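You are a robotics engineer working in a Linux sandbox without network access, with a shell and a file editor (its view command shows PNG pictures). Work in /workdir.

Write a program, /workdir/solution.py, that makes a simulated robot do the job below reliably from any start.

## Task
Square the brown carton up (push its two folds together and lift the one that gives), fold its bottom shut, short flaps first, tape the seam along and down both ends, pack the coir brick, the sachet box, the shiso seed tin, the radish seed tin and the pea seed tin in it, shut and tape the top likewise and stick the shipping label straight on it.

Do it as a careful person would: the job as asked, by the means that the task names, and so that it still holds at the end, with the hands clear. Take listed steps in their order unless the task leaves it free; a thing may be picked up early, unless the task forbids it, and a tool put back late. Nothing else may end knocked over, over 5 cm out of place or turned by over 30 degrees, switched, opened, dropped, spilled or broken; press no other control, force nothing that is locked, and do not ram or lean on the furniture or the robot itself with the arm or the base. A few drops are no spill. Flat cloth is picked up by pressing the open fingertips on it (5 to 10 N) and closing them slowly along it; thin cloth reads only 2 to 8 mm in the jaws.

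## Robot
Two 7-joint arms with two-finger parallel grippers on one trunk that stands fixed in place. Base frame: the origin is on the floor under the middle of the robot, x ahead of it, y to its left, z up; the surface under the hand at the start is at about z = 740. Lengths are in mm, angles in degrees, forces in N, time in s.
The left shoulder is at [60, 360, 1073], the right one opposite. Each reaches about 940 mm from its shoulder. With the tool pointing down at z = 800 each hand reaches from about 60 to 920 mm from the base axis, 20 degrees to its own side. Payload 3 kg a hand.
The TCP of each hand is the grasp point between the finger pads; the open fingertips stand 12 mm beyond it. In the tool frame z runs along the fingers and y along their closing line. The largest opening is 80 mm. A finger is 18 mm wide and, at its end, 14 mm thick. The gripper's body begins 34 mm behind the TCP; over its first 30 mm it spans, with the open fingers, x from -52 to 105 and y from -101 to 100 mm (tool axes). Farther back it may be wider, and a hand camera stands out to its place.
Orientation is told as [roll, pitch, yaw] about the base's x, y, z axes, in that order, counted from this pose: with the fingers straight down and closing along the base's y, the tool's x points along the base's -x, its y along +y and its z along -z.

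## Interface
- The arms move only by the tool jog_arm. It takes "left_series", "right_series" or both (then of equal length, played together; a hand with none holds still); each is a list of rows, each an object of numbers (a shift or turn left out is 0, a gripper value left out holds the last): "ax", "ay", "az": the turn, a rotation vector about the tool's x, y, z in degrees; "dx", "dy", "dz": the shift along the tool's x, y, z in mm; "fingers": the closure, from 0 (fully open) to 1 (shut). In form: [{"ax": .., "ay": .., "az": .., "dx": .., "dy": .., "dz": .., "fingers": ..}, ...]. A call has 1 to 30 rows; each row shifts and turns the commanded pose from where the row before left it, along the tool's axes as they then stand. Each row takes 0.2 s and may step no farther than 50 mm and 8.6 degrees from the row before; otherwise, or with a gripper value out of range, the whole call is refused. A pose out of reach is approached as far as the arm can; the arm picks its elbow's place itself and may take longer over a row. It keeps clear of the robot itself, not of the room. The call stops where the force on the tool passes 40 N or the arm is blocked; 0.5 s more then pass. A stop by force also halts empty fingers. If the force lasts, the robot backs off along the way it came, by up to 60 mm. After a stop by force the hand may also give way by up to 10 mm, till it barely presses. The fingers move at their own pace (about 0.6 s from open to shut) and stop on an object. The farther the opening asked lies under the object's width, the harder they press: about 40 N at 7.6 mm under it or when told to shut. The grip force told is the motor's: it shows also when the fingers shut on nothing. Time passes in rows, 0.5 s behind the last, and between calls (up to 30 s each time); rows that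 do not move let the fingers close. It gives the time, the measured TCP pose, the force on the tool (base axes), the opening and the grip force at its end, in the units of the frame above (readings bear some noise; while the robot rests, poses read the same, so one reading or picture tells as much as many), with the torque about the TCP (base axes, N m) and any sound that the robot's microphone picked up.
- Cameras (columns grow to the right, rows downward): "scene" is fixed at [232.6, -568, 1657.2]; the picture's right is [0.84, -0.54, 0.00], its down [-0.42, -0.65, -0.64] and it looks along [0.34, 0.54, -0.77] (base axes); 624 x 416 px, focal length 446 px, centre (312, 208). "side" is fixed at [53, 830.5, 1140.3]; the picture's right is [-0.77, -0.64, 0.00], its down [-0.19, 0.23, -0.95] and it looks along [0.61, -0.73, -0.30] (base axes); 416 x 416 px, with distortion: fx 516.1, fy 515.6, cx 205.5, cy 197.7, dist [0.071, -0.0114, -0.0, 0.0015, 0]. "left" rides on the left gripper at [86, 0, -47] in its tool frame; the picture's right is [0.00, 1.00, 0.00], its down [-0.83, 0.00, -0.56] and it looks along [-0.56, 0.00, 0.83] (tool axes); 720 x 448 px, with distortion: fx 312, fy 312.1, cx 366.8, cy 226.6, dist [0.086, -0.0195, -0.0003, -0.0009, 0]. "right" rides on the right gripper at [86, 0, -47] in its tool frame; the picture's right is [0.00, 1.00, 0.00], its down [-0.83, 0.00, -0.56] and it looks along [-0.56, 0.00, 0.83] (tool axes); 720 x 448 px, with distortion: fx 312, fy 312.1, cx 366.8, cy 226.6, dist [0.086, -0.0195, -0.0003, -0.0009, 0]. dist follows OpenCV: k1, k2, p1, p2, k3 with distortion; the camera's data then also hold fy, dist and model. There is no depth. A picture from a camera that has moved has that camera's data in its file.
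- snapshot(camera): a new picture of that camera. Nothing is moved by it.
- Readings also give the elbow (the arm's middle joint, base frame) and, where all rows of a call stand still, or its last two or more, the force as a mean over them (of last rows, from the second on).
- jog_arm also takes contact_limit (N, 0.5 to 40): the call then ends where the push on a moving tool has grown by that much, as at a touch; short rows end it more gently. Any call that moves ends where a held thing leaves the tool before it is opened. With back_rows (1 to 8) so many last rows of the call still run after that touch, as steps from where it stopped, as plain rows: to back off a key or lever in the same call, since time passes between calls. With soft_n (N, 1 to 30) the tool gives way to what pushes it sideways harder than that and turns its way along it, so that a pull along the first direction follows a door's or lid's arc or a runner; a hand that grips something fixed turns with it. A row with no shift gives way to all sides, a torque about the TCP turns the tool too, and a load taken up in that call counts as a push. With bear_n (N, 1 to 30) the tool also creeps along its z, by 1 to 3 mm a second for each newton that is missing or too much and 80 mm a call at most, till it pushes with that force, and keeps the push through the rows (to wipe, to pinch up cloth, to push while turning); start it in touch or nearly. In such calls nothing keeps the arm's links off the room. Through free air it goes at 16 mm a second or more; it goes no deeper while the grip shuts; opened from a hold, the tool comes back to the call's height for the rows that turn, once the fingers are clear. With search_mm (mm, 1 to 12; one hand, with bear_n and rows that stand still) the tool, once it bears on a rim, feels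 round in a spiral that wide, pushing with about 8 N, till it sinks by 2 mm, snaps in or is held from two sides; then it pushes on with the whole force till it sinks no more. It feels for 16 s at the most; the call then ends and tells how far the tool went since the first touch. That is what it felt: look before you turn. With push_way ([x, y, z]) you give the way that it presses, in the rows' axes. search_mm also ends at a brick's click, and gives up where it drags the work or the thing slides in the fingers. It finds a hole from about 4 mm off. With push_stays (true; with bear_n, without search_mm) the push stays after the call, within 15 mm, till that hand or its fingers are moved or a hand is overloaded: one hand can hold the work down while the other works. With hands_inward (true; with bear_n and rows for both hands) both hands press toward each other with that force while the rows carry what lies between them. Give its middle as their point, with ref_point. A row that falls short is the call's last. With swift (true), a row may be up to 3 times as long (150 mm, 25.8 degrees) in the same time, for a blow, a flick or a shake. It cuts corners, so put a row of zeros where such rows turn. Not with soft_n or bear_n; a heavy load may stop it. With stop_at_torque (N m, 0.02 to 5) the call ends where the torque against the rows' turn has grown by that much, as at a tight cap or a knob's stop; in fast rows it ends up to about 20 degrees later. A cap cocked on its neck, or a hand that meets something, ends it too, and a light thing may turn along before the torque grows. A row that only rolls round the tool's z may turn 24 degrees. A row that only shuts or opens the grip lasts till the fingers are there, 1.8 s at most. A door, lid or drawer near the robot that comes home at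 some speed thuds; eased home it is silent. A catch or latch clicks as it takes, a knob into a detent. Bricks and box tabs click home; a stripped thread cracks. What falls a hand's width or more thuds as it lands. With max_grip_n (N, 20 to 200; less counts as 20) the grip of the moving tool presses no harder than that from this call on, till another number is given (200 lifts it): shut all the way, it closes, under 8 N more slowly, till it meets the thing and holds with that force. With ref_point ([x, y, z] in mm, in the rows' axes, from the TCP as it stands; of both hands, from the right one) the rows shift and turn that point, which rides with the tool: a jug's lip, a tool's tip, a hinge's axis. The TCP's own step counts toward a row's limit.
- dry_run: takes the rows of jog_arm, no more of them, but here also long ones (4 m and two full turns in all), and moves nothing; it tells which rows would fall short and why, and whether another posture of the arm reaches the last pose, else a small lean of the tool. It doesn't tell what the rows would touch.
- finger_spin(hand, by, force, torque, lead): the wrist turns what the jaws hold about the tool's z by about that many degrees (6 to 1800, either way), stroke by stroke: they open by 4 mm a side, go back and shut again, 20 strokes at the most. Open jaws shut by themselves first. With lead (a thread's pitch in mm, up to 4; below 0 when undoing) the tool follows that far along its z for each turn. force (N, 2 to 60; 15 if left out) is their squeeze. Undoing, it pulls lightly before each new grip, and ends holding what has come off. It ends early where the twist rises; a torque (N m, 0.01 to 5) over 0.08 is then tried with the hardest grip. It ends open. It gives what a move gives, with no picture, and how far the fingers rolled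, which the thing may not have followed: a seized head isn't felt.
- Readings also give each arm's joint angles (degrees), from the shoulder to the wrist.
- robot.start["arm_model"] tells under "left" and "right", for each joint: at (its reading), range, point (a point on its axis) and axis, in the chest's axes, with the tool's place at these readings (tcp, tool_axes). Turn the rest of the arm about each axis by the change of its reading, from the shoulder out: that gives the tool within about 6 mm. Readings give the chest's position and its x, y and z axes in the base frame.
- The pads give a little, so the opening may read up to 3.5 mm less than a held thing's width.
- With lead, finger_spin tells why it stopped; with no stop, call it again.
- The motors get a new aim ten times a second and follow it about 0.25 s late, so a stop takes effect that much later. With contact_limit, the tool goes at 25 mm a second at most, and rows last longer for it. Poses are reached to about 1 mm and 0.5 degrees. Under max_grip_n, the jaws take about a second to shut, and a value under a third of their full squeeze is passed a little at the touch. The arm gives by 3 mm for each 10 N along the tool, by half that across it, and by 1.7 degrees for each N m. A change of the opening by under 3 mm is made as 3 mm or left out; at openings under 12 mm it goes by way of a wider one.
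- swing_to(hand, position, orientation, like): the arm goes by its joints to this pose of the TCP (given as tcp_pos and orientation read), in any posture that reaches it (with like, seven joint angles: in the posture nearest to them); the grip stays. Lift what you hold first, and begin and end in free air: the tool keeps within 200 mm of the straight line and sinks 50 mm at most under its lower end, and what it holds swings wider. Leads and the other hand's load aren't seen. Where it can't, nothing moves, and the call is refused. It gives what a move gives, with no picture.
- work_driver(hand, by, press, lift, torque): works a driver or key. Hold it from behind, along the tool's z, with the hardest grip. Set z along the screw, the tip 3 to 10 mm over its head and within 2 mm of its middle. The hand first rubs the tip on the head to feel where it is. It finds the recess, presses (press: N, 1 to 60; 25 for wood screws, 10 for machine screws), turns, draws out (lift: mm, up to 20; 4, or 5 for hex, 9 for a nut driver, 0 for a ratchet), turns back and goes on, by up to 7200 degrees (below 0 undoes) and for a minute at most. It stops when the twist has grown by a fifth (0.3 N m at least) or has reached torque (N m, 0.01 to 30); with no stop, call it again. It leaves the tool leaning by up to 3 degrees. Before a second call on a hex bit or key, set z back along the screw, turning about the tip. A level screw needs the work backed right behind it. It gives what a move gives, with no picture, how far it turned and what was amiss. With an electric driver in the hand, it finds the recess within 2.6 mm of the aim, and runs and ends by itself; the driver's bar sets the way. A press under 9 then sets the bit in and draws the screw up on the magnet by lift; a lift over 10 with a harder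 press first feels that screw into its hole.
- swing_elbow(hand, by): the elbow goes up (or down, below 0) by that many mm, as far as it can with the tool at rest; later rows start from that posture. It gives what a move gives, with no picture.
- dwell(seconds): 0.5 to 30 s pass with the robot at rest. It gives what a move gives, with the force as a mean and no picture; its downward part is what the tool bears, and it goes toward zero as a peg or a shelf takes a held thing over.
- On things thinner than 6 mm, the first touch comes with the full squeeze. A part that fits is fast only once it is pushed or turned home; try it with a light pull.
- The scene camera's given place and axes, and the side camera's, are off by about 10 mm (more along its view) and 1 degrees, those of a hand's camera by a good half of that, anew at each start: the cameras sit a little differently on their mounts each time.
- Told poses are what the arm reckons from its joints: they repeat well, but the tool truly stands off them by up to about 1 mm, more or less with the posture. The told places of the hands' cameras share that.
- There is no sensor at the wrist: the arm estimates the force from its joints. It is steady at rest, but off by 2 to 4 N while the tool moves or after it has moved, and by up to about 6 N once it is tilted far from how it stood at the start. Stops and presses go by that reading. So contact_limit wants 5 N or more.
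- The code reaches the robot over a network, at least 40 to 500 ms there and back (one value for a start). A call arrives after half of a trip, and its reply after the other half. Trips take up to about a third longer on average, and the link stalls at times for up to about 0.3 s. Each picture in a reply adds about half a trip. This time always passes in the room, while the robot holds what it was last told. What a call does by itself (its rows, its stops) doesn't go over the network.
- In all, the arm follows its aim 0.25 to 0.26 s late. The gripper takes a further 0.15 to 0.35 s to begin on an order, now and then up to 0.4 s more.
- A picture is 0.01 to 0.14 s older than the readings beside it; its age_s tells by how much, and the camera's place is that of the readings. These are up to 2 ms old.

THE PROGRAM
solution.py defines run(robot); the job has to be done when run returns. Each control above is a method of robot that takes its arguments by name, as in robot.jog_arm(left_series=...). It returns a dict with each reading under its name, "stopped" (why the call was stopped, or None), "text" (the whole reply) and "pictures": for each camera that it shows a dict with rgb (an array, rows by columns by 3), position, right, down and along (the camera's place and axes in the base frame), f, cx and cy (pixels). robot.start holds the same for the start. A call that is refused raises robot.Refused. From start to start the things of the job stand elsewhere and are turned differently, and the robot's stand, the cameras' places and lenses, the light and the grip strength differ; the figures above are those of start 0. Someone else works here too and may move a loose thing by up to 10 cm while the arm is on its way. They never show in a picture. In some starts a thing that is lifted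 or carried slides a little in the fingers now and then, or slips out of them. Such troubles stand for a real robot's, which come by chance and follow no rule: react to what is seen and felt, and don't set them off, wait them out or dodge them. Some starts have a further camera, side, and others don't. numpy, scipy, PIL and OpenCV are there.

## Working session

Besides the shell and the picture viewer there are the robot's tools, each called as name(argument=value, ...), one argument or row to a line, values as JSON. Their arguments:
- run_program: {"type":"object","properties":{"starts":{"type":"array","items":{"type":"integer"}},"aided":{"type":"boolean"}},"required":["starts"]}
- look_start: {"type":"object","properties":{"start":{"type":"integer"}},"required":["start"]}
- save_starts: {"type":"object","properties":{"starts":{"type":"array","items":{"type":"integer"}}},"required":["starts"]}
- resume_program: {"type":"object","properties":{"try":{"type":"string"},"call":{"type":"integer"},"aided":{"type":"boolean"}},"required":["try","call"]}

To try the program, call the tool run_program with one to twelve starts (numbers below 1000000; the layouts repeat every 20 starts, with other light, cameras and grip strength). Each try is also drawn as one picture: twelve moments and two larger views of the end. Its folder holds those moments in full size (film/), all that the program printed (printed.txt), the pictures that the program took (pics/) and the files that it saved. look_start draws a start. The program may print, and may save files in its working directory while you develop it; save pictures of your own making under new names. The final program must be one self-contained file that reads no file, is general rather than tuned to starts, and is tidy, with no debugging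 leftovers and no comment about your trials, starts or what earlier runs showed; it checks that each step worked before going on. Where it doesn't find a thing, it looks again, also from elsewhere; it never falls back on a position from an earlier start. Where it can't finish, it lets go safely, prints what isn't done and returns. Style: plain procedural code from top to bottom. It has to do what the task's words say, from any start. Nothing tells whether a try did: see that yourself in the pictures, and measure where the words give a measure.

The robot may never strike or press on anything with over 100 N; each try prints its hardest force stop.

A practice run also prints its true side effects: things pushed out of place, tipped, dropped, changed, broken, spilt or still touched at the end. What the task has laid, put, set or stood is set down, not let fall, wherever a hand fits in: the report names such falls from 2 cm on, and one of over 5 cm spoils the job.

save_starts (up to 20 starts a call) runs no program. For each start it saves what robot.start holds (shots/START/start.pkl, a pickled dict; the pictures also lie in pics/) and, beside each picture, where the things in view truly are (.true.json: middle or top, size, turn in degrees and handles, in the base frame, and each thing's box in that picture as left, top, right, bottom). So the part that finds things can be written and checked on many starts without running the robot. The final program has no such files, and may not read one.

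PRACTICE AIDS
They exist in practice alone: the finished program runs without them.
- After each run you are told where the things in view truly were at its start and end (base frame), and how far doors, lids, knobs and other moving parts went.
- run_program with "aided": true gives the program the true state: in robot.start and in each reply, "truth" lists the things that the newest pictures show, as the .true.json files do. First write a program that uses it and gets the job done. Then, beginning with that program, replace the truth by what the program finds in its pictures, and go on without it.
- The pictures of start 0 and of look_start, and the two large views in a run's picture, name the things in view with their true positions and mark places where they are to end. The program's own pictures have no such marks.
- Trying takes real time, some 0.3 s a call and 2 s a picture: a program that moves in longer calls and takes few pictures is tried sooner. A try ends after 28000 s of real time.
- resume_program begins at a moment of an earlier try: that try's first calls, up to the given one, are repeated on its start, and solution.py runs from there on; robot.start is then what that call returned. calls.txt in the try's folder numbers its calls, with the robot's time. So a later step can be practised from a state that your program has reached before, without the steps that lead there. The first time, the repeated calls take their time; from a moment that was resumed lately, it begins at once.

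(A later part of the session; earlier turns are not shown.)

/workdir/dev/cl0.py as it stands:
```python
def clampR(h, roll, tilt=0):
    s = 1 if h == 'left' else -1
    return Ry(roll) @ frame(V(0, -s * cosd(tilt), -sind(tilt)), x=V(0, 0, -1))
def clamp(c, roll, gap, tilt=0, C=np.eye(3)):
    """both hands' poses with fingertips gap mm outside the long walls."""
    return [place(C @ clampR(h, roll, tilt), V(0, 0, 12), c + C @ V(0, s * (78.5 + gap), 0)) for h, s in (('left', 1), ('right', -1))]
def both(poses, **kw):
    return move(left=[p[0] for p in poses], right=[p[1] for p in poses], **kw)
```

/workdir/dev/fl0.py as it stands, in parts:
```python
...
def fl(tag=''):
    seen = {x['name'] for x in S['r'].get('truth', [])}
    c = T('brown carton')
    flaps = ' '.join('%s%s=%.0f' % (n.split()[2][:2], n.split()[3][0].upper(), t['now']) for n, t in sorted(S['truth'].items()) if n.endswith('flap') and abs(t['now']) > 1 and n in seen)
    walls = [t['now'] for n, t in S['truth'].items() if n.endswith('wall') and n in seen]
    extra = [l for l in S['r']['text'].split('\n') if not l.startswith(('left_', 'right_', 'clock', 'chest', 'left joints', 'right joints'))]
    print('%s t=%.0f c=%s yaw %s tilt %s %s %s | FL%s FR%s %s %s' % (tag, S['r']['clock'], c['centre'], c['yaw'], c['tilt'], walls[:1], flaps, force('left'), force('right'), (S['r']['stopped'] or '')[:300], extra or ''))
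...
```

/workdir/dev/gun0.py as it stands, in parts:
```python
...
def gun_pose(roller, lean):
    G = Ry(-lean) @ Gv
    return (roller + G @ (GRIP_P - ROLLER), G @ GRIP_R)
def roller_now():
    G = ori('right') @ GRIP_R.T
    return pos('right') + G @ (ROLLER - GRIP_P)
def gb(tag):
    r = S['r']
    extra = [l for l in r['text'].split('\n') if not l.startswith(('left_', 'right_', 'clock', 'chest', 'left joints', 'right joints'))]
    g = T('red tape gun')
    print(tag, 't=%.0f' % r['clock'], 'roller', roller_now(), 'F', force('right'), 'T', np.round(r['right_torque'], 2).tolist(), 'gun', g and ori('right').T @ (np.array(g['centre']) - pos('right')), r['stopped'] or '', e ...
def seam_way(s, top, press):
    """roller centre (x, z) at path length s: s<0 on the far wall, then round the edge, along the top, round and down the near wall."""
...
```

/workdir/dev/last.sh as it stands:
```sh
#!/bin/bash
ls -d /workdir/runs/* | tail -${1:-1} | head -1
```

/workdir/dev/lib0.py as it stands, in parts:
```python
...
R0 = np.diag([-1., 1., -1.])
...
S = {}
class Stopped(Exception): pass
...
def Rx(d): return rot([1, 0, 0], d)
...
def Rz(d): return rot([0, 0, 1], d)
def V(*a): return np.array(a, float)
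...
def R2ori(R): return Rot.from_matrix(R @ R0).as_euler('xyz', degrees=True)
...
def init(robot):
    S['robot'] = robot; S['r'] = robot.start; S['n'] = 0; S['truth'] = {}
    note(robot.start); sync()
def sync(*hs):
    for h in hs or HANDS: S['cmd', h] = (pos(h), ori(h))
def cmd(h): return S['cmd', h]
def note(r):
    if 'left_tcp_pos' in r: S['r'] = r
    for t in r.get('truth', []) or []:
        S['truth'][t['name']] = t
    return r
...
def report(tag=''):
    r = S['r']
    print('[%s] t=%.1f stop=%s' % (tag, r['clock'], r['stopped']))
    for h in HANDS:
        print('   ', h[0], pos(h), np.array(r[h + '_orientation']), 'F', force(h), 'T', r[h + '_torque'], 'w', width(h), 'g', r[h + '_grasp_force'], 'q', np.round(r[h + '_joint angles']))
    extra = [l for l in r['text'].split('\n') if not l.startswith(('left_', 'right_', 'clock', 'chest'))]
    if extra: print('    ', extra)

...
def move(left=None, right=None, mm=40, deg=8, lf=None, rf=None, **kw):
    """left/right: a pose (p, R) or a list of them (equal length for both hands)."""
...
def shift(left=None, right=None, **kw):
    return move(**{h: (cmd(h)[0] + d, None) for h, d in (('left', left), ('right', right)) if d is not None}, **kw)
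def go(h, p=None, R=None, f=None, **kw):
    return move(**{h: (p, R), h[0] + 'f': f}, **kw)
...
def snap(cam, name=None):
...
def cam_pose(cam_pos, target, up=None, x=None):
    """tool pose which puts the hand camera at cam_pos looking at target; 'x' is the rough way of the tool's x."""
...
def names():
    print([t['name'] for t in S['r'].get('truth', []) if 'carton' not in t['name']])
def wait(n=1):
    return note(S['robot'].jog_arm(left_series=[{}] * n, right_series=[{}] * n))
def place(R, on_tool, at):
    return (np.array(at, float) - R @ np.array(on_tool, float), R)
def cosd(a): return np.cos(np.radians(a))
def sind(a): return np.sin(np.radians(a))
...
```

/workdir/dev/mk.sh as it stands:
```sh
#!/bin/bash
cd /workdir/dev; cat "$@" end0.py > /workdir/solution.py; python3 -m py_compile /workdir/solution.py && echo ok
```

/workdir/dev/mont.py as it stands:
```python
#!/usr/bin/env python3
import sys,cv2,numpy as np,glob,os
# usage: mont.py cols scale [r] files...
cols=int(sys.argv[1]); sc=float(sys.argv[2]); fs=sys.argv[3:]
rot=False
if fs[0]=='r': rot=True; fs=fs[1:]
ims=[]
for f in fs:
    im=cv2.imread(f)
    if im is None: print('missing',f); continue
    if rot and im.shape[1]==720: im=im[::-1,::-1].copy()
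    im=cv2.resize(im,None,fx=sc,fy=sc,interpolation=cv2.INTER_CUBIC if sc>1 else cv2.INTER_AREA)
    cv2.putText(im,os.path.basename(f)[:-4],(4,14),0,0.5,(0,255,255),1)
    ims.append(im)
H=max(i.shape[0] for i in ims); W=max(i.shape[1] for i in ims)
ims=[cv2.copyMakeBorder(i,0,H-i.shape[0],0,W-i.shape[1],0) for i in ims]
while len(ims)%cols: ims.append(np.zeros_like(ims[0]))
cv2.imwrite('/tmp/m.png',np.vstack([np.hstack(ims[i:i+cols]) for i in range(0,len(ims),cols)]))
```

resume_program(
  try="029_start16",
  call=162,
  aided=true,
)

```text
start 16: the program ran to its end; ended at 317 s after 26 calls; force stops 0; side effects: kit gun is still touched; picture: runs/030_start16/film.png
truly, at the start (base frame, mm): brown carton middle [560.0, 105.0, 742.0], turned -90.0 degrees; coir brick middle [514.0, 429.0, 763.0], turned 44.0 degrees; brown carton inside top [515.0, 105.0, 818.0], turned -90.0 degrees; sachet box middle [606.0, 323.0, 761.0], turned 37.0 degrees; shiso seed tin middle [691.0, 368.0, 766.0], turned 33.0 degrees; radish seed tin middle [631.0, 438.0, 766.0], turned 43.0 degrees; pea seed tin middle [571.0, 507.0, 766.0], turned 53.0 degrees; shipping label middle [622.0, -400.0, 815.0], turned -90.0 degrees; brown carton back bottom flap middle [471.0, -45.0, 751.0], turned to 0.0 degrees (shut 90.0, open 0.0); brown carton right bottom flap middle [475.0, -80.0, 744.0], turned to -0.0 degrees (shut 90.0, open 0.0); brown carton back wall middle [560.0, -45.0, 751.0], turned to 178.0 degrees (shut 90.0, open 0.0); brown carton right wall middle [560.0, -80.0, 744.0], turned to 2.0 degrees (shut 90.0, open 0.0); picking board middle [595.0, 406.0, 743.0], turned 41.0 degrees; brown carton back top flap middle [649.0, -45.0, 751.0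], turned to 0.0 degrees (shut 90.0, open 0.0); brown carton right top flap middle [645.0, -80.0, 744.0], turned to -0.0 degrees (shut 90.0, open 0.0); brown carton front bottom flap middle [471.0, 105.0, 742.0], turned to 0.0 degrees (shut 90.0, open 0.0)
truly, at the end (base frame, mm): brown carton middle [557.0, 167.0, 866.0], turned -180.0 degrees; coir brick middle [514.0, 429.0, 763.0], turned 44.0 degrees; brown carton inside top [557.0, 91.0, 911.0], turned -180.0 degrees; sachet box middle [606.0, 323.0, 761.0], turned 37.0 degrees; shiso seed tin middle [691.0, 368.0, 766.0], turned 33.0 degrees; radish seed tin middle [631.0, 438.0, 766.0], turned 43.0 degrees; pea seed tin middle [571.0, 507.0, 766.0], turned 53.0 degrees; shipping label middle [622.0, -400.0, 815.0], turned -90.0 degrees; red tape gun middle [674.0, 92.0, 1071.0], turned 121.0 degrees; brown carton front bottom flap middle [557.0, 129.0, 917.0], turned to 90.3 degrees (shut 90.0, open 0.0); brown carton left bottom flap middle [628.0, 92.0, 913.0], turned to 90.5 degrees (shut 90.0, open 0.0); brown carton left wall middle [666.0, 91.0, 866.0], turned to 87.4 degrees (shut 90.0, open 0.0); brown carton front top flap middle [557.0, 167.0, 778.0], turned to 0.9 degrees (shut 90.0, open 0.0); picking board middle [595.0, 406.0, 743.0], turned 41.0 degrees; brown carton left top flap middle [666.0, 91.0, 781.0], turned to 0.0 degrees (shut 90.0, open 0.0); brown carton back bottom flap middle [551.0, 52.0, 917.0], turned to 90.4 degrees (shut 90.0, open 0.0)
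truly, parts that move: brown carton back bottom flap turns from 90 (shut) to 0 (open) degrees: 0 at the start, 0 to 90.4 on the way, 90.4 at the end; brown carton right bottom flap turns from 90 (shut) to 0 (open) degrees: -0 at the start, -0 to 91.5 on the way, 91.4 at the end; brown carton back wall turns from 90 (shut) to 0 (open) degrees: 178 at the start, 92.6 to 178 on the way, 92.6 at the end; brown carton right wall turns from 90 (shut) to 0 (open) degrees: 2 at the start, 2 to 87.4 on the way, 87.4 at the end; brown carton back top flap turns from 90 (shut) to 0 (open) degrees: 0 at the start, 0 to 1 on the way, 0.7 at the end; brown carton right top flap turns from 90 (shut) to 0 (open) degrees: -0 at the start, -0 to 1.3 on the way, 1.2 at the end; brown carton front bottom flap turns from 90 (shut) to 0 (open) degrees: 0 at the start, 0 to 90.3 on the way, 90.3 at the end; brown carton front top flap turns from 90 (shut) to 0 (open) degrees: 0.7 at the start, 0.7 to 0.9 on the way, 0.9 at the end
```

```bash
cd /workdir/dev; d=$(./last.sh); echo $d; cat $d/log.txt; tail -4 $d/calls.txt; ./mont.py 2 1 $d/s0.png $d/l0.png
```

```text
/workdir/runs/030_start16
start t=278 c=[557.0, 167.0, 866.0] yaw -180.0 tilt 90 [87.4] baB=90 frB=90 riB=91 riT=1 | FL[ 0.2 -0.1 16.6] FR[-0.3  0.7 -1.3]  
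['coir brick', 'sachet box', 'shiso seed tin', 'radish seed tin', 'pea seed tin', 'shipping label', 'red tape gun']
near t=280 roller [681.9  91.2 864.7] F [ 0.3  1.5 -1.9] T [-0.17, 0.33, 0.03] gun [ 53.3 -16.5  28.8]  
press 0 t=283 roller [681.2  90.8 864.3] F [ 1.2  0.1 -2. ] T [-0.13, -0.06, -0.1] gun [ 53.7 -16.8  28.1]  
 t=283 c=[557.0, 167.0, 866.0] yaw -180.0 tilt 90 [87.4] baB=90 frB=90 riB=91 riT=1 | FL[ 0.  -0.2 16.9] FR[ 1.2  0.1 -2. ]  
press 2 t=285 roller [681.   90.8 864.5] F [ 1.1 -0.4 -2.4] T [-0.12, -0.26, -0.17] gun [ 53.8 -16.6  29. ]  
 t=285 c=[557.0, 167.0, 866.0] yaw -180.0 tilt 90 [87.4] baB=90 frB=90 riB=91 riT=1 | FL[ 0.   0.  16.7] FR[ 1.1 -0.4 -2.4]  
press 4 t=288 roller [678.9  90.8 864. ] F [ 2.7  0.1 -1. ] T [-0.22, -0.34, 0.07] gun [ 53.8 -18.1  28.2]  
 t=288 c=[557.0, 167.0, 866.0] yaw -180.0 tilt 90 [87.4] baB=90 frB=90 riB=91 riT=1 | FL[ 0.   0.  16.8] FR[ 2.7  0.1 -1. ]  
s -35 t=291 roller [678.8  91.  882.9] F [ 2.9  1.4 -2.6] T [-0.13, -0.2, -0.07] gun [ 53.6 -17.7  27.9]  
 t=291 c=[557.0, 167.0, 866.0] yaw -180.0 tilt 90 [87.4] baB=90 frB=90 riB=91 riT=1 | FL[-0.1 -0.1 16.9] FR[ 2.9  1.4 -2.6]  
s -15 t=294 roller [678.6  90.3 903.4] F [ 2.2  0.4 -1.3] T [-0.22, -0.17, -0.21] gun [ 53.8 -17.8  28.6]  
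 t=294 c=[557.0, 167.0, 866.0] yaw -180.0 tilt 90 [87.4] baB=90 frB=90 riB=91 riT=1 | FL[-0.1  0.  17. ] FR[ 2.2  0.4 -1.3]  
s 0 t=297 roller [676.8  91.2 918.7] F [ 1.5 -0.4 -1.5] T [0.03, -0.01, -0.06] gun [ 54.  -17.8  28.1]  
 t=297 c=[557.0, 167.0, 866.0] yaw -180.0 tilt 90 [87.4] baB=90 frB=90 riB=91 riT=1 | FL[ 0.   0.2 16.8] FR[ 1.5 -0.4 -1.5]  
s 10 t=300 roller [673.5  91.  924.6] F [ 1.2 -0.2 -1.9] T [-0.01, 0.15, 0.02] gun [ 53.8 -17.6  27.9]  
 t=300 c=[557.0, 167.0, 866.0] yaw -180.0 tilt 90 [87.4] baB=90 frB=90 riB=91 riT=1 | FL[ 0.1  0.  16.8] FR[ 1.2 -0.2 -1.9]  
s 19 t=302 roller [670.   90.7 928.1] F [ 2.2 -0.1  0.6] T [0.11, -0.11, -0.07] gun [ 53.6 -17.3  28.3]  
 t=302 c=[557.0, 167.0, 866.0] yaw -180.0 tilt 90 [87.4] baB=90 frB=90 riB=91 riT=1 | FL[-0.1 -0.3 16.8] FR[ 2.2 -0.1  0.6]  
s 35 t=305 roller [648.6  90.8 929.6] F [0.8 0.2 6. ] T [0.0, 0.41, 0.02] gun [ 53.8 -17.   29.2]  
 t=305 c=[557.0, 167.0, 866.0] yaw -180.0 tilt 90 [87.4] baB=90 frB=90 riB=91 riT=1 | FL[ 0.6 -0.4 16.8] FR[0.8 0.2 6. ]  
s 60 t=309 roller [624.4  90.6 929.8] F [1.3 0.8 6. ] T [-0.36, 0.35, 0.1] gun [ 53.5 -17.6  28.1]  
 t=309 c=[557.0, 167.0, 866.0] yaw -180.0 tilt 90 [87.4] baB=90 frB=90 riB=91 riT=1 | FL[ 0.7 -0.3 16.6] FR[1.3 0.8 6. ]  
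['coir brick', 'sachet box', 'shiso seed tin', 'radish seed tin', 'pea seed tin', 'shipping label', 'red tape gun']
left off t=312 c=[557.0, 167.0, 866.0] yaw -180.0 tilt 90 [87.4] baB=90 frB=90 riB=91 riT=1 | FL[ 1.6 -0.5  0.4] FR[-0.8  0.   6.4]  
 t=316 c=[557.0, 167.0, 866.0] yaw -180.0 tilt 90 [87.4] baB=90 frB=90 riB=91 | FL[ 0.  -1.2  0.1] FR[-0.1  1.   5.8]  
['coir brick', 'sachet box', 'shiso seed tin', 'radish seed tin', 'pea seed tin', 'shipping label', 'red tape gun', 'picking board', 'white t-shirt']
[] t=316.5 stop=None
    l [673.4 280.5 924.8] [-179.6   72.8  -98.7] F [ 0.  -1.2  0.1] T [0.21, -0.13, 0.43] w 64.0 g 0.1 q [-162.  -68.  136.   87.  119.  143.   44.]
    r [ 658.1   90.3 1132.3] [  1.5 -64.1  88.4] F [-0.1  1.   5.8] T [-0.28, 0.45, -0.26] w 21.9 g 20.3 q [-27.  50.  76.  98.  15.  30. -76.]
     ["left joints allow a turn about the tool's z of: [270.0, -70.0]"]
185 309.2 s snapshot
186 311.8 s jog_arm
187 316.5 s jog_arm
188 316.9 s snapshot
```

View /tmp/m.png

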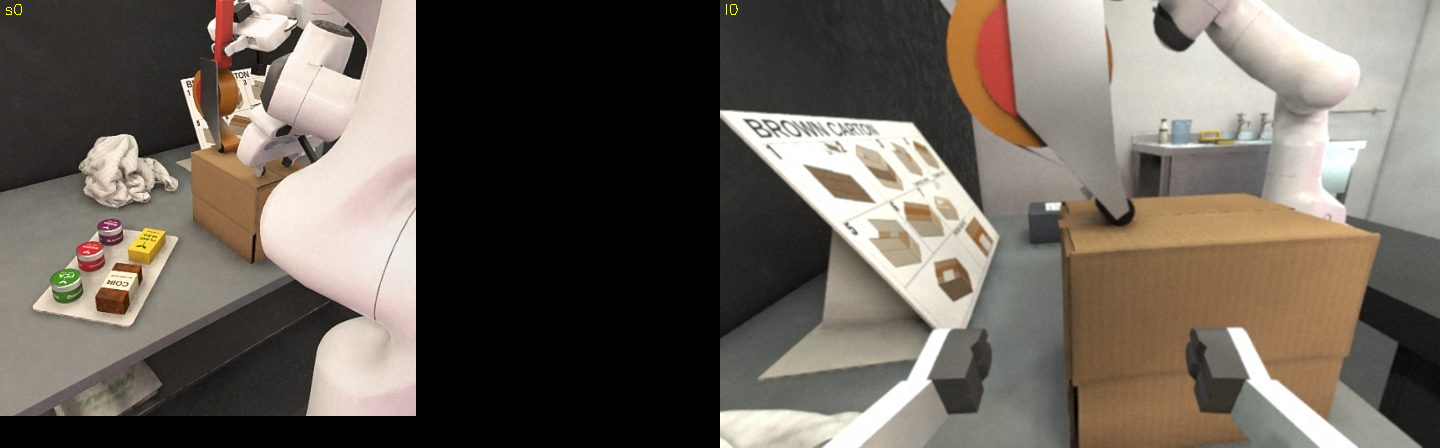

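```bash
cd /workdir/dev; cat > e23.py <<'E'
def run(robot):
    init(robot)
    o = V(554, 90, 0)
    move(left=cam_pose(o + V(170, 190, 1010), o + V(100, 0, 915), x=[0, 0, 1])); snap('left', 'l0'); report()
    move(left=cam_pose(o + V(90, 170, 1000), o + V(85, 0, 940), x=[0, 0, 1])); snap('left', 'l1'); report()
E
./mk.sh lib0.py cl0.py fl0.py gun0.py e23.py
```

```text
ok
```

resume_program(
  try="030_start16",
  call=187,
  aided=true,
)

```text
start 16: the program ran to its end; ended at 320 s after 4 calls; force stops 0; side effects: kit gun is still touched; picture: runs/031_start16/film.png
truly, at the start (base frame, mm): brown carton middle [560.0, 105.0, 742.0], turned -90.0 degrees; coir brick middle [514.0, 429.0, 763.0], turned 44.0 degrees; brown carton inside top [515.0, 105.0, 818.0], turned -90.0 degrees; sachet box middle [606.0, 323.0, 761.0], turned 37.0 degrees; shiso seed tin middle [691.0, 368.0, 766.0], turned 33.0 degrees; radish seed tin middle [631.0, 438.0, 766.0], turned 43.0 degrees; pea seed tin middle [571.0, 507.0, 766.0], turned 53.0 degrees; shipping label middle [622.0, -400.0, 815.0], turned -90.0 degrees; brown carton back bottom flap middle [471.0, -45.0, 751.0], turned to 0.0 degrees (shut 90.0, open 0.0); brown carton right bottom flap middle [475.0, -80.0, 744.0], turned to -0.0 degrees (shut 90.0, open 0.0); brown carton back wall middle [560.0, -45.0, 751.0], turned to 178.0 degrees (shut 90.0, open 0.0); brown carton right wall middle [560.0, -80.0, 744.0], turned to 2.0 degrees (shut 90.0, open 0.0); picking board middle [595.0, 406.0, 743.0], turned 41.0 degrees; brown carton back top flap middle [649.0, -45.0, 751.0], turned to 0.0 degrees (shut 90.0, open 0.0); brown carton right top flap middle [645.0, -80.0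, 744.0], turned to -0.0 degrees (shut 90.0, open 0.0); brown carton front bottom flap middle [471.0, 105.0, 742.0], turned to 0.0 degrees (shut 90.0, open 0.0)
truly, at the end (base frame, mm): brown carton middle [557.0, 167.0, 866.0], turned -180.0 degrees; coir brick middle [514.0, 429.0, 763.0], turned 44.0 degrees; brown carton inside top [557.0, 91.0, 911.0], turned -180.0 degrees; sachet box middle [606.0, 323.0, 761.0], turned 37.0 degrees; shiso seed tin middle [691.0, 368.0, 766.0], turned 33.0 degrees; radish seed tin middle [631.0, 438.0, 766.0], turned 43.0 degrees; pea seed tin middle [571.0, 507.0, 766.0], turned 53.0 degrees; shipping label middle [622.0, -400.0, 815.0], turned -90.0 degrees; red tape gun middle [674.0, 92.0, 1071.0], turned 121.0 degrees; brown carton left bottom flap middle [628.0, 92.0, 913.0], turned to 90.5 degrees (shut 90.0, open 0.0); brown carton front bottom flap middle [557.0, 129.0, 917.0], turned to 90.2 degrees (shut 90.0, open 0.0); brown carton left wall middle [666.0, 91.0, 866.0], turned to 87.4 degrees (shut 90.0, open 0.0); brown carton back bottom flap middle [551.0, 52.0, 917.0], turned to 90.4 degrees (shut 90.0, open 0.0); brown carton front top flap middle [557.0, 167.0, 778.0], turned to 0.8 degrees (shut 90.0, open 0.0); brown carton right bottom flap middle [480.0, 89.0, 912.0], turned to 91.4 degrees (shut 90.0, open 0.0); brown carton back wall middle [551.0, 14.0, 866.0], turned to 92.6 degrees (shut 90.0, open 0.0)
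truly, parts that move: brown carton back bottom flap turns from 90 (shut) to 0 (open) degrees: 0 at the start, 0 to 90.4 on the way, 90.4 at the end; brown carton right bottom flap turns from 90 (shut) to 0 (open) degrees: -0 at the start, -0 to 91.4 on the way, 91.4 at the end; brown carton back wall turns from 90 (shut) to 0 (open) degrees: 178 at the start, 92.6 to 178 on the way, 92.6 at the end; brown carton right wall turns from 90 (shut) to 0 (open) degrees: 2 at the start, 2 to 87.4 on the way, 87.4 at the end; brown carton back top flap turns from 90 (shut) to 0 (open) degrees: 0 at the start, 0 to 0 on the way, 0 at the end; brown carton right top flap turns from 90 (shut) to 0 (open) degrees: -0 at the start, -0 to 1.2 on the way, 1.2 at the end; brown carton front bottom flap turns from 90 (shut) to 0 (open) degrees: 0 at the start, 0 to 90.3 on the way, 90.2 at the end; brown carton left bottom flap turns from 90 (shut) to 0 (open) degrees: 90.5 at the start, 90.5 to 90.5 on the way, 90.5 at the end
```

```bash
cd /workdir/dev; d=$(./last.sh); echo $d; cat $d/log.txt; python3 -c "
import cv2,numpy as np
a=[cv2.resize(cv2.imread('$d/l%d.png'%i)[40:340,220:560],None,fx=2.2,fy=2.2,interpolation=cv2.INTER_CUBIC) for i in (0,1)]
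cv2.imwrite('/tmp/m.png',np.hstack(a))"
```

```text
/workdir/runs/031_start16
[] t=317.8 stop=None
    l [702.9 223.5 932.3] [ 177.6   80.7 -112.5] F [-1.1 -0.9 -0.8] T [0.26, 0.11, 0.54] w 64.0 g 0.1 q [-158.  -75.  130.   71.  124.  142.   53.]
    r [ 657.9   90.2 1132.2] [  1.6 -64.1  88.3] F [-0.4  0.7  6.3] T [-0.22, 0.48, -0.29] w 21.9 g 20.7 q [-27.  50.  76.  98.  15.  30. -76.]
     ["left joints allow a turn about the tool's z of: [280.0, -60.0]"]
[] t=319.8 stop=None
    l [642.2 192.6 929.4] [180.   75.2 -91.1] F [ 1.   0.6 -0.9] T [0.12, -0.14, 0.18] w 64.0 g 0.0 q [-143.  -61.  130.  108.  127.  136.   41.]
    r [ 657.7   90.4 1132.2] [  1.5 -64.1  88.4] F [0.4 0.2 5.6] T [-0.04, 0.39, -0.23] w 21.9 g 19.5 q [-27.  50.  76.  98.  15.  30. -76.]
     ["left joints allow a turn about the tool's z of: [270.0, -80.0]"]
```

View /tmp/m.png

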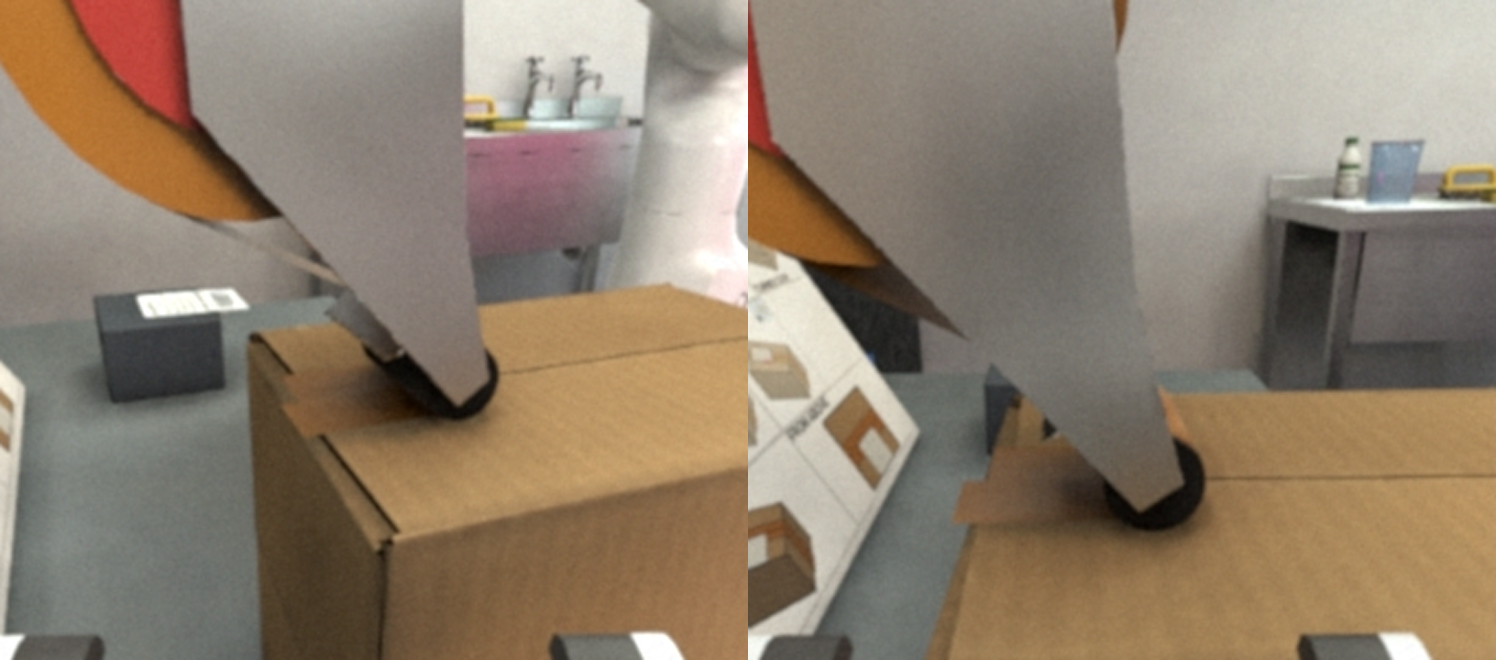

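```bash
cd /workdir/dev; cat > e22.py <<'E'
def run(robot):
    init(robot); snap('side'); fl('start')
    o = V(554, 90, 0); top = 918.75
    def at(s, press, lean=0):
        x, z = seam_way(s, top, press); return gun_pose(o + V(x, 0, z), lean)
    move(right=at(-60, -3), mm=5); gb('near')
    for s, p in ((-60, 7), (-45, 7), (-45, 12), (-25, 12), (-5, 12), (5, 8), (12, 5), (19, 4), (35, 4), (60, 4)):
        move(right=at(s, p), mm=3); wait(2); gb('s %d p %d' % (s, p)); fl()
    shift(left=V(-20, 0, 60), mm=10); fl('left off')
    move(left=cam_pose(o + V(130, 260, 1000), o + V(90, 0, 920), x=[0, 0, 1]))
    move(left=cam_pose(o + V(210, 170, 1000), o + V(110, 0, 900), x=[0, 0, 1])); snap('left', 'l0'); report()
E
./mk.sh lib0.py cl0.py fl0.py gun0.py e22.py
```

```text
ok
```

resume_program(
  try="029_start16",
  call=162,
  aided=true,
)

```text
start 16: the program ran to its end; ended at 321 s after 26 calls; force stops 0; side effects: kit gun is still touched; picture: runs/032_start16/film.png
truly, at the start (base frame, mm): brown carton middle [560.0, 105.0, 742.0], turned -90.0 degrees; coir brick middle [514.0, 429.0, 763.0], turned 44.0 degrees; brown carton inside top [515.0, 105.0, 818.0], turned -90.0 degrees; sachet box middle [606.0, 323.0, 761.0], turned 37.0 degrees; shiso seed tin middle [691.0, 368.0, 766.0], turned 33.0 degrees; radish seed tin middle [631.0, 438.0, 766.0], turned 43.0 degrees; pea seed tin middle [571.0, 507.0, 766.0], turned 53.0 degrees; shipping label middle [622.0, -400.0, 815.0], turned -90.0 degrees; brown carton back bottom flap middle [471.0, -45.0, 751.0], turned to 0.0 degrees (shut 90.0, open 0.0); brown carton right bottom flap middle [475.0, -80.0, 744.0], turned to -0.0 degrees (shut 90.0, open 0.0); brown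 carton back wall middle [560.0, -45.0, 751.0], turned to 178.0 degrees (shut 90.0, open 0.0); brown carton right wall middle [560.0, -80.0, 744.0], turned to 2.0 degrees (shut 90.0, open 0.0); picking board middle [595.0, 406.0, 743.0], turned 41.0 degrees; brown carton back top flap middle [649.0, -45.0, 751.0], turned to 0.0 degrees (shut 90.0, open 0.0); brown carton right top flap middle [645.0, -80.0, 744.0], turned to -0.0 degrees (shut 90.0, open 0.0); brown carton front bottom flap middle [471.0, 105.0, 742.0], turned to 0.0 degrees (shut 90.0, open 0.0)
truly, at the end (base frame, mm): brown carton middle [506.0, 171.0, 866.0], turned -176.0 degrees; coir brick middle [514.0, 429.0, 763.0], turned 44.0 degrees; sachet box middle [606.0, 323.0, 761.0], turned 37.0 degrees; shiso seed tin middle [691.0, 368.0, 766.0], turned 33.0 degrees; radish seed tin middle [631.0, 438.0, 766.0], turned 43.0 degrees; pea seed tin middle [571.0, 507.0, 766.0], turned 53.0 degrees; shipping label middle [622.0, -400.0, 815.0], turned -90.0 degrees; red tape gun middle [675.0, 91.0, 1068.0], turned -158.0 degrees; brown carton left wall middle [620.0, 101.0, 866.0], turned to 87.6 degrees (shut 90.0, open 0.0); brown carton left bottom flap middle [582.0, 100.0, 913.0], turned to 90.4 degrees (shut 90.0, open 0.0); brown carton left top flap middle [620.0, 101.0, 782.0], turned to 0.0 degrees (shut 90.0, open 0.0); brown carton front bottom flap middle [508.0, 140.0, 940.0], turned to 53.3 degrees (shut 90.0, open 0.0); white t-shirt middle [926.0, 230.0, 782.0], its own corners (two of the hem, then the upper outer ends) [[803.0, 228.0, 744.0], [941.0, 250.0, 741.0], [834.0, 105.0, 742.0], [853.0, 292.0, 741.0]], the middle of its top edge [1055.0, 201.0, 744.0], 13% lying open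; brown carton back bottom flap middle [509.0, 48.0, 940.0], turned to 53.3 degrees (shut 90.0, open 0.0); brown carton front top flap middle [506.0, 171.0, 778.0], turned to 0.7 degrees (shut 90.0, open 0.0); picking board middle [595.0, 406.0, 743.0], turned 41.0 degrees
truly, parts that move: brown carton back bottom flap turns from 90 (shut) to 0 (open) degrees: 0 at the start, 0 to 90.3 on the way, 53.3 at the end; brown carton right bottom flap turns from 90 (shut) to 0 (open) degrees: -0 at the start, -0 to 91.4 on the way, 91.4 at the end; brown carton back wall turns from 90 (shut) to 0 (open) degrees: 178 at the start, 92.4 to 178 on the way, 92.4 at the end; brown carton right wall turns from 90 (shut) to 0 (open) degrees: 2 at the start, 2 to 87.6 on the way, 87.6 at the end; brown carton back top flap turns from 90 (shut) to 0 (open) degrees: 0 at the start, 0 to 0 on the way, 0 at the end; brown carton right top flap turns from 90 (shut) to 0 (open) degrees: -0 at the start, -0 to 1.2 on the way, 1.2 at the end; brown carton front bottom flap turns from 90 (shut) to 0 (open) degrees: 0 at the start, 0 to 90.4 on the way, 53.3 at the end; brown carton left bottom flap turns from 90 (shut) to 0 (open) degrees: 90.5 at the start, 90.4 to 90.5 on the way, 90.4 at the end
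```

```bash
cd /workdir/dev; d=$(./last.sh); echo $d; cat $d/log.txt; tail -4 $d/calls.txt; python3 -c "
import cv2,numpy as np
a=[cv2.resize(cv2.imread('$d/l%d.png'%i)[40:380,200:600],None,fx=2,fy=2,interpolation=cv2.INTER_CUBIC) for i in (0,)]
cv2.imwrite('/tmp/m.png',np.hstack(a))"
```

```text
/workdir/runs/032_start16
start t=278 c=[557.0, 167.0, 866.0] yaw -180.0 tilt 90 [87.4] baB=90 frB=90 leB=90 riB=91 riT=1 | FL[ 0.2 -0.1 16.6] FR[-0.3  0.7 -1.3]  
near t=280 roller [681.8  89.5 858.8] F [ 0.4  1.5 -1.7] T [-0.17, 0.36, 0.08] gun [ 53.4 -16.8  29. ]  
s -60 p 7 t=283 roller [678.3  89.4 858.3] F [ 3.   0.6 -2.3] T [-0.01, -0.27, -0.19] gun [ 53.3 -18.4  28.1]  
 t=283 c=[557.0, 167.0, 866.0] yaw -180.0 tilt 90 [87.4] baB=90 frB=90 leB=90 riB=91 riT=1 | FL[-0.1 -0.1 16.7] FR[ 3.   0.6 -2.3]  
s -45 p 7 t=286 roller [677.1  89.3 873.2] F [ 3.9  1.5 -3.3] T [-0.21, -0.31, -0.08] gun [ 53.3 -18.5  28. ]  
 t=286 c=[557.0, 167.0, 866.0] yaw -180.0 tilt 90 [87.4] baB=90 frB=90 leB=90 riB=91 riT=1 | FL[-0.2  0.1 16.9] FR[ 3.9  1.5 -3.3]  
s -45 p 12 t=289 roller [673.4  89.8 873.2] F [ 3.9  0.1 -2.4] T [-0.04, -0.35, 0.0] gun [ 53.4 -19.5  27.9]  
 t=289 c=[557.0, 167.0, 866.0] yaw -180.0 tilt 90 [87.4] baB=90 frB=90 leB=90 riB=91 riT=1 | FL[-0.3 -0.2 17. ] FR[ 3.9  0.1 -2.4]  
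s -25 p 12 t=292 roller [671.7  89.8 893.3] F [ 3.1 -0.3 -2.9] T [-0.08, -0.39, -0.18] gun [ 53.5 -19.9  27.8]  
 t=292 c=[557.0, 167.0, 866.0] yaw -180.0 tilt 90 [87.4] baB=90 frB=90 leB=90 riB=91 riT=1 | FL[-0.2 -0.1 16.9] FR[ 3.1 -0.3 -2.9]  
s -5 p 12 t=296 roller [671.9  89.3 914.3] F [ 2.2 -0.8 -2.3] T [-0.18, -0.35, -0.1] gun [ 53.3 -20.3  27.9]  
 t=296 c=[557.0, 167.0, 866.0] yaw -180.0 tilt 90 [87.4] baB=90 frB=90 leB=90 riB=91 riT=1 | FL[-0.2 -0.1 17. ] FR[ 2.2 -0.8 -2.3]  
s 5 p 8 t=299 roller [671.7  89.3 921.5] F [ 0.3  0.6 -1.3] T [-0.17, 0.03, -0.15] gun [ 53.7 -18.7  28.3]  
 t=299 c=[557.0, 167.0, 866.0] yaw -180.0 tilt 90 [87.4] baB=90 frB=90 leB=90 riB=91 riT=1 | FL[ 0.   0.  16.8] FR[ 0.3  0.6 -1.3]  
s 12 p 5 t=301 roller [671.9  89.8 925.3] F [-0.1  1.4 -1.6] T [-0.2, -0.02, -0.16] gun [ 54.6 -18.5  28.2]  
 t=301 c=[557.0, 167.0, 866.0] yaw -180.0 tilt 90 [87.4] baB=90 frB=90 leB=90 riB=91 riT=1 | FL[ 0.1 -0.3 16.8] FR[-0.1  1.4 -1.6]  
s 19 p 4 t=304 roller [669.7  90.  928.1] F [3.3 0.9 0.8] T [-0.04, -0.09, 0.08] gun [ 54.6 -18.3  28.2]  ['heard: rip']
 t=304 c=[557.0, 167.0, 866.0] yaw -180.0 tilt 90 [87.4] baB=90 frB=90 leB=90 riB=91 riT=1 | FL[ 0.  -0.1 16.8] FR[3.3 0.9 0.8]  ['heard: rip']
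s 35 p 4 t=307 roller [657.6  89.8 929.8] F [5.5 0.1 5.4] T [-0.09, -0.45, 0.03] gun [ 53.  -20.8  28.2]  
 t=307 c=[557.0, 167.0, 866.0] yaw -180.0 tilt 90 [87.5] baB=90 frB=90 leB=90 riB=91 riT=1 | FL[ 0.1  0.  16.9] FR[5.5 0.1 5.4]  
s 60 p 4 t=311 roller [633.8  91.  930.3] F [5.1 1.  7.2] T [0.11, -0.53, 0.07] gun [ 50.5 -27.5  26.4]  
 t=311 c=[557.0, 167.0, 866.0] yaw -180.0 tilt 90 [87.5] baB=90 frB=90 leB=90 riB=91 riT=1 | FL[ 0.  -0.1 16.7] FR[5.1 1.  7.2]  
left off t=314 c=[506.0, 171.0, 866.0] yaw -176.0 tilt 90 [87.6] baB=53 frB=53 leB=90 riB=91 | FL[1.6 0.3 0.6] FR[ 0.6  0.2 -2.3]  ['heard: rip']
[] t=319.9 stop=None
    l [724.  220.6 916.4] [-177.5   81.2 -114.9] F [0.6 0.1 0.2] T [0.18, -0.21, 0.27] w 64.0 g 0.0 q [-164.  -94.  113.   46.  154.  144.   69.]
    r [ 658.2   89.  1130.4] [  0.6 -64.   89.3] F [ 0.3  0.3 -2.5] T [0.03, 0.26, -0.04] w 21.9 g 19.9 q [-27.  50.  76.  98.  14.  30. -76.]
     ['left hand out of reach, approached as far as the arm can: row 3 (row 3: joint 1 at its end (1 is at the shoulder); short by 16.0 mm and 4.0 degrees)', "left joints allow a turn about the tool's z of: [280.0, -50.0]"]
185 313.6 s jog_arm
186 318.2 s jog_arm
187 319.9 s jog_arm
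188 320.2 s snapshot
```

View /tmp/m.png

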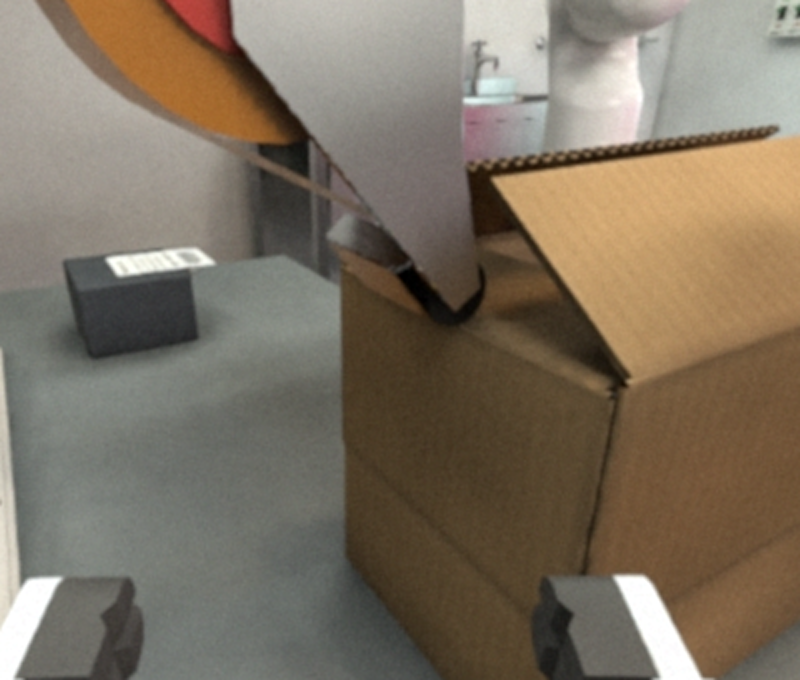

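```bash
cd /workdir/dev; cat >> lib0.py <<'E'
def swing(h, pose, like=None):
    a = dict(like=[float(x) for x in like]) if like is not None else {}
    r = note(S['robot'].swing_to(hand=h, position=[float(x) for x in pose[0]], orientation=[float(x) for x in R2ori(pose[1])], **a))
    sync(h)
    if r['stopped']: raise Stopped(r['stopped'])
    return r
E
cat > e24.py <<'E'
def run(robot):
    init(robot); snap('side'); fl('start')
    o = V(554, 90, 0); top = 918.75
    def at(s, press, lean=0):
        x, z = seam_way(s, top, press); return gun_pose(o + V(x, 0, z), lean)
    S['cmd', 'right'] = (cmd('right')[0] + V(0, 0, 0), cmd('right')[1])
    shift(left=V(-20, 0, 60), mm=10); fl('left off')
    RL = Rx(-35) @ Rz(-90) @ R0
    shift(left=V(0, 200, 0))
    swing('left', place(RL, V(9, 0, 12), o + V(20, 120, 980)), [8, -2, 7, 126, -16, 61, -66]); report('swung')
    go('left', *place(RL, V(9, 0, 12), o + V(20, 60, 925)), mm=15)
    go('left', *place(RL, V(9, 0, 12), o + V(20, 60, 915)), mm=3); wait(2); fl('left on')
    p = roller_now()
    for x in (30, -10, -60, -105):
        move(right=gun_pose(V(o[0] + x, 90, p[2]), 0), mm=8); gb('x %d' % x); wait(2); gb('   rest')
    snap('scene', 'c0'); snap('left', 'l0')
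    for x in (-130, -160, -189):
        move(right=gun_pose(V(o[0] + x, 90, p[2] + 2), 0), mm=5); gb('x %d' % x); wait(2); gb('   rest'); fl()
    snap('scene', 'c1'); snap('left', 'l1')
    for a in (15, 30, 40, 50, 60, 70):
        move(right=gun_pose(V(o[0] - 113 - 76 * cosd(a), 90, p[2] + 2 - 76 * sind(a)), 0), mm=4); gb('a %d' % a); fl()
        if a in (30, 50): snap('scene', 'c%d' % a)
    snap('scene', 'c2')
    move(right=gun_pose(V(o[0] - 250, 0, 1000), 0), mm=10); gb('away'); snap('scene', 'c3')
    shift(left=V(0, 30, 60)); move(left=cam_pose(o + V(-200, 170, 1030), o + V(-100, 0, 900), x=[0, 0, 1])); snap('left', 'l2'); fl(); names()
E
./mk.sh lib0.py cl0.py fl0.py gun0.py e24.py
```

```text
ok
```

resume_program(
  try="030_start16",
  call=184,
  aided=true,
)

```text
start 16: the program ran to its end; ended at 377 s after 39 calls; force stops 0; side effects: kit gun is still touched; picture: runs/033_start16/film.png
truly, at the start (base frame, mm): brown carton middle [560.0, 105.0, 742.0], turned -90.0 degrees; coir brick middle [514.0, 429.0, 763.0], turned 44.0 degrees; brown carton inside top [515.0, 105.0, 818.0], turned -90.0 degrees; sachet box middle [606.0, 323.0, 761.0], turned 37.0 degrees; shiso seed tin middle [691.0, 368.0, 766.0], turned 33.0 degrees; radish seed tin middle [631.0, 438.0, 766.0], turned 43.0 degrees; pea seed tin middle [571.0, 507.0, 766.0], turned 53.0 degrees; shipping label middle [622.0, -400.0, 815.0], turned -90.0 degrees; brown carton back bottom flap middle [471.0, -45.0, 751.0], turned to 0.0 degrees (shut 90.0, open 0.0); brown carton right bottom flap middle [475.0, -80.0, 744.0], turned to -0.0 degrees (shut 90.0, open 0.0); brown carton back wall middle [560.0, -45.0, 751.0], turned to 178.0 degrees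 (shut 90.0, open 0.0); brown carton right wall middle [560.0, -80.0, 744.0], turned to 2.0 degrees (shut 90.0, open 0.0); picking board middle [595.0, 406.0, 743.0], turned 41.0 degrees; brown carton back top flap middle [649.0, -45.0, 751.0], turned to 0.0 degrees (shut 90.0, open 0.0); brown carton right top flap middle [645.0, -80.0, 744.0], turned to -0.0 degrees (shut 90.0, open 0.0); brown carton front bottom flap middle [471.0, 105.0, 742.0], turned to 0.0 degrees (shut 90.0, open 0.0)
truly, at the end (base frame, mm): brown carton middle [557.0, 169.0, 866.0], turned -180.0 degrees; coir brick middle [514.0, 429.0, 763.0], turned 44.0 degrees; brown carton inside top [558.0, 92.0, 911.0], turned -180.0 degrees; sachet box middle [606.0, 323.0, 761.0], turned 37.0 degrees; shiso seed tin middle [691.0, 368.0, 766.0], turned 33.0 degrees; radish seed tin middle [631.0, 438.0, 766.0], turned 43.0 degrees; pea seed tin middle [571.0, 507.0, 766.0], turned 53.0 degrees; shipping label middle [622.0, -400.0, 815.0], turned -90.0 degrees; red tape gun middle [353.0, 1.0, 1142.0], turned 65.0 degrees; brown carton right wall middle [442.0, 91.0, 866.0], turned to 87.4 degrees (shut 90.0, open 0.0); brown carton right bottom flap middle [481.0, 90.0, 912.0], turned to 91.5 degrees (shut 90.0, open 0.0); brown carton front bottom flap middle [557.0, 130.0, 917.0], turned to 90.3 degrees (shut 90.0, open 0.0); brown carton right top flap middle [443.0, 92.0, 782.0], turned to 1.1 degrees (shut 90.0, open 0.0); brown carton back bottom flap middle [551.0, 53.0, 917.0], turned to 90.3 degrees (shut 90.0, open 0.0); brown carton front top flap middle [557.0, 168.0, 778.0], turned to 1.2 degrees (shut 90.0, open 0.0); brown carton back wall middle [551.0, 15.0, 866.0], turned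 to 92.6 degrees (shut 90.0, open 0.0)
truly, parts that move: brown carton back bottom flap turns from 90 (shut) to 0 (open) degrees: 0 at the start, 0 to 90.4 on the way, 90.3 at the end; brown carton right bottom flap turns from 90 (shut) to 0 (open) degrees: -0 at the start, -0 to 92.2 on the way, 91.5 at the end; brown carton back wall turns from 90 (shut) to 0 (open) degrees: 178 at the start, 92.6 to 178 on the way, 92.6 at the end; brown carton right wall turns from 90 (shut) to 0 (open) degrees: 2 at the start, 2 to 87.4 on the way, 87.4 at the end; brown carton back top flap turns from 90 (shut) to 0 (open) degrees: 0 at the start, 0 to 0.7 on the way, 0.5 at the end; brown carton right top flap turns from 90 (shut) to 0 (open) degrees: -0 at the start, -0 to 1.2 on the way, 1.1 at the end; brown carton front bottom flap turns from 90 (shut) to 0 (open) degrees: 0 at the start, 0 to 90.3 on the way, 90.3 at the end; brown carton left bottom flap turns from 90 (shut) to 0 (open) degrees: 90.5 at the start, 90.5 to 90.5 on the way, 90.5 at the end
```

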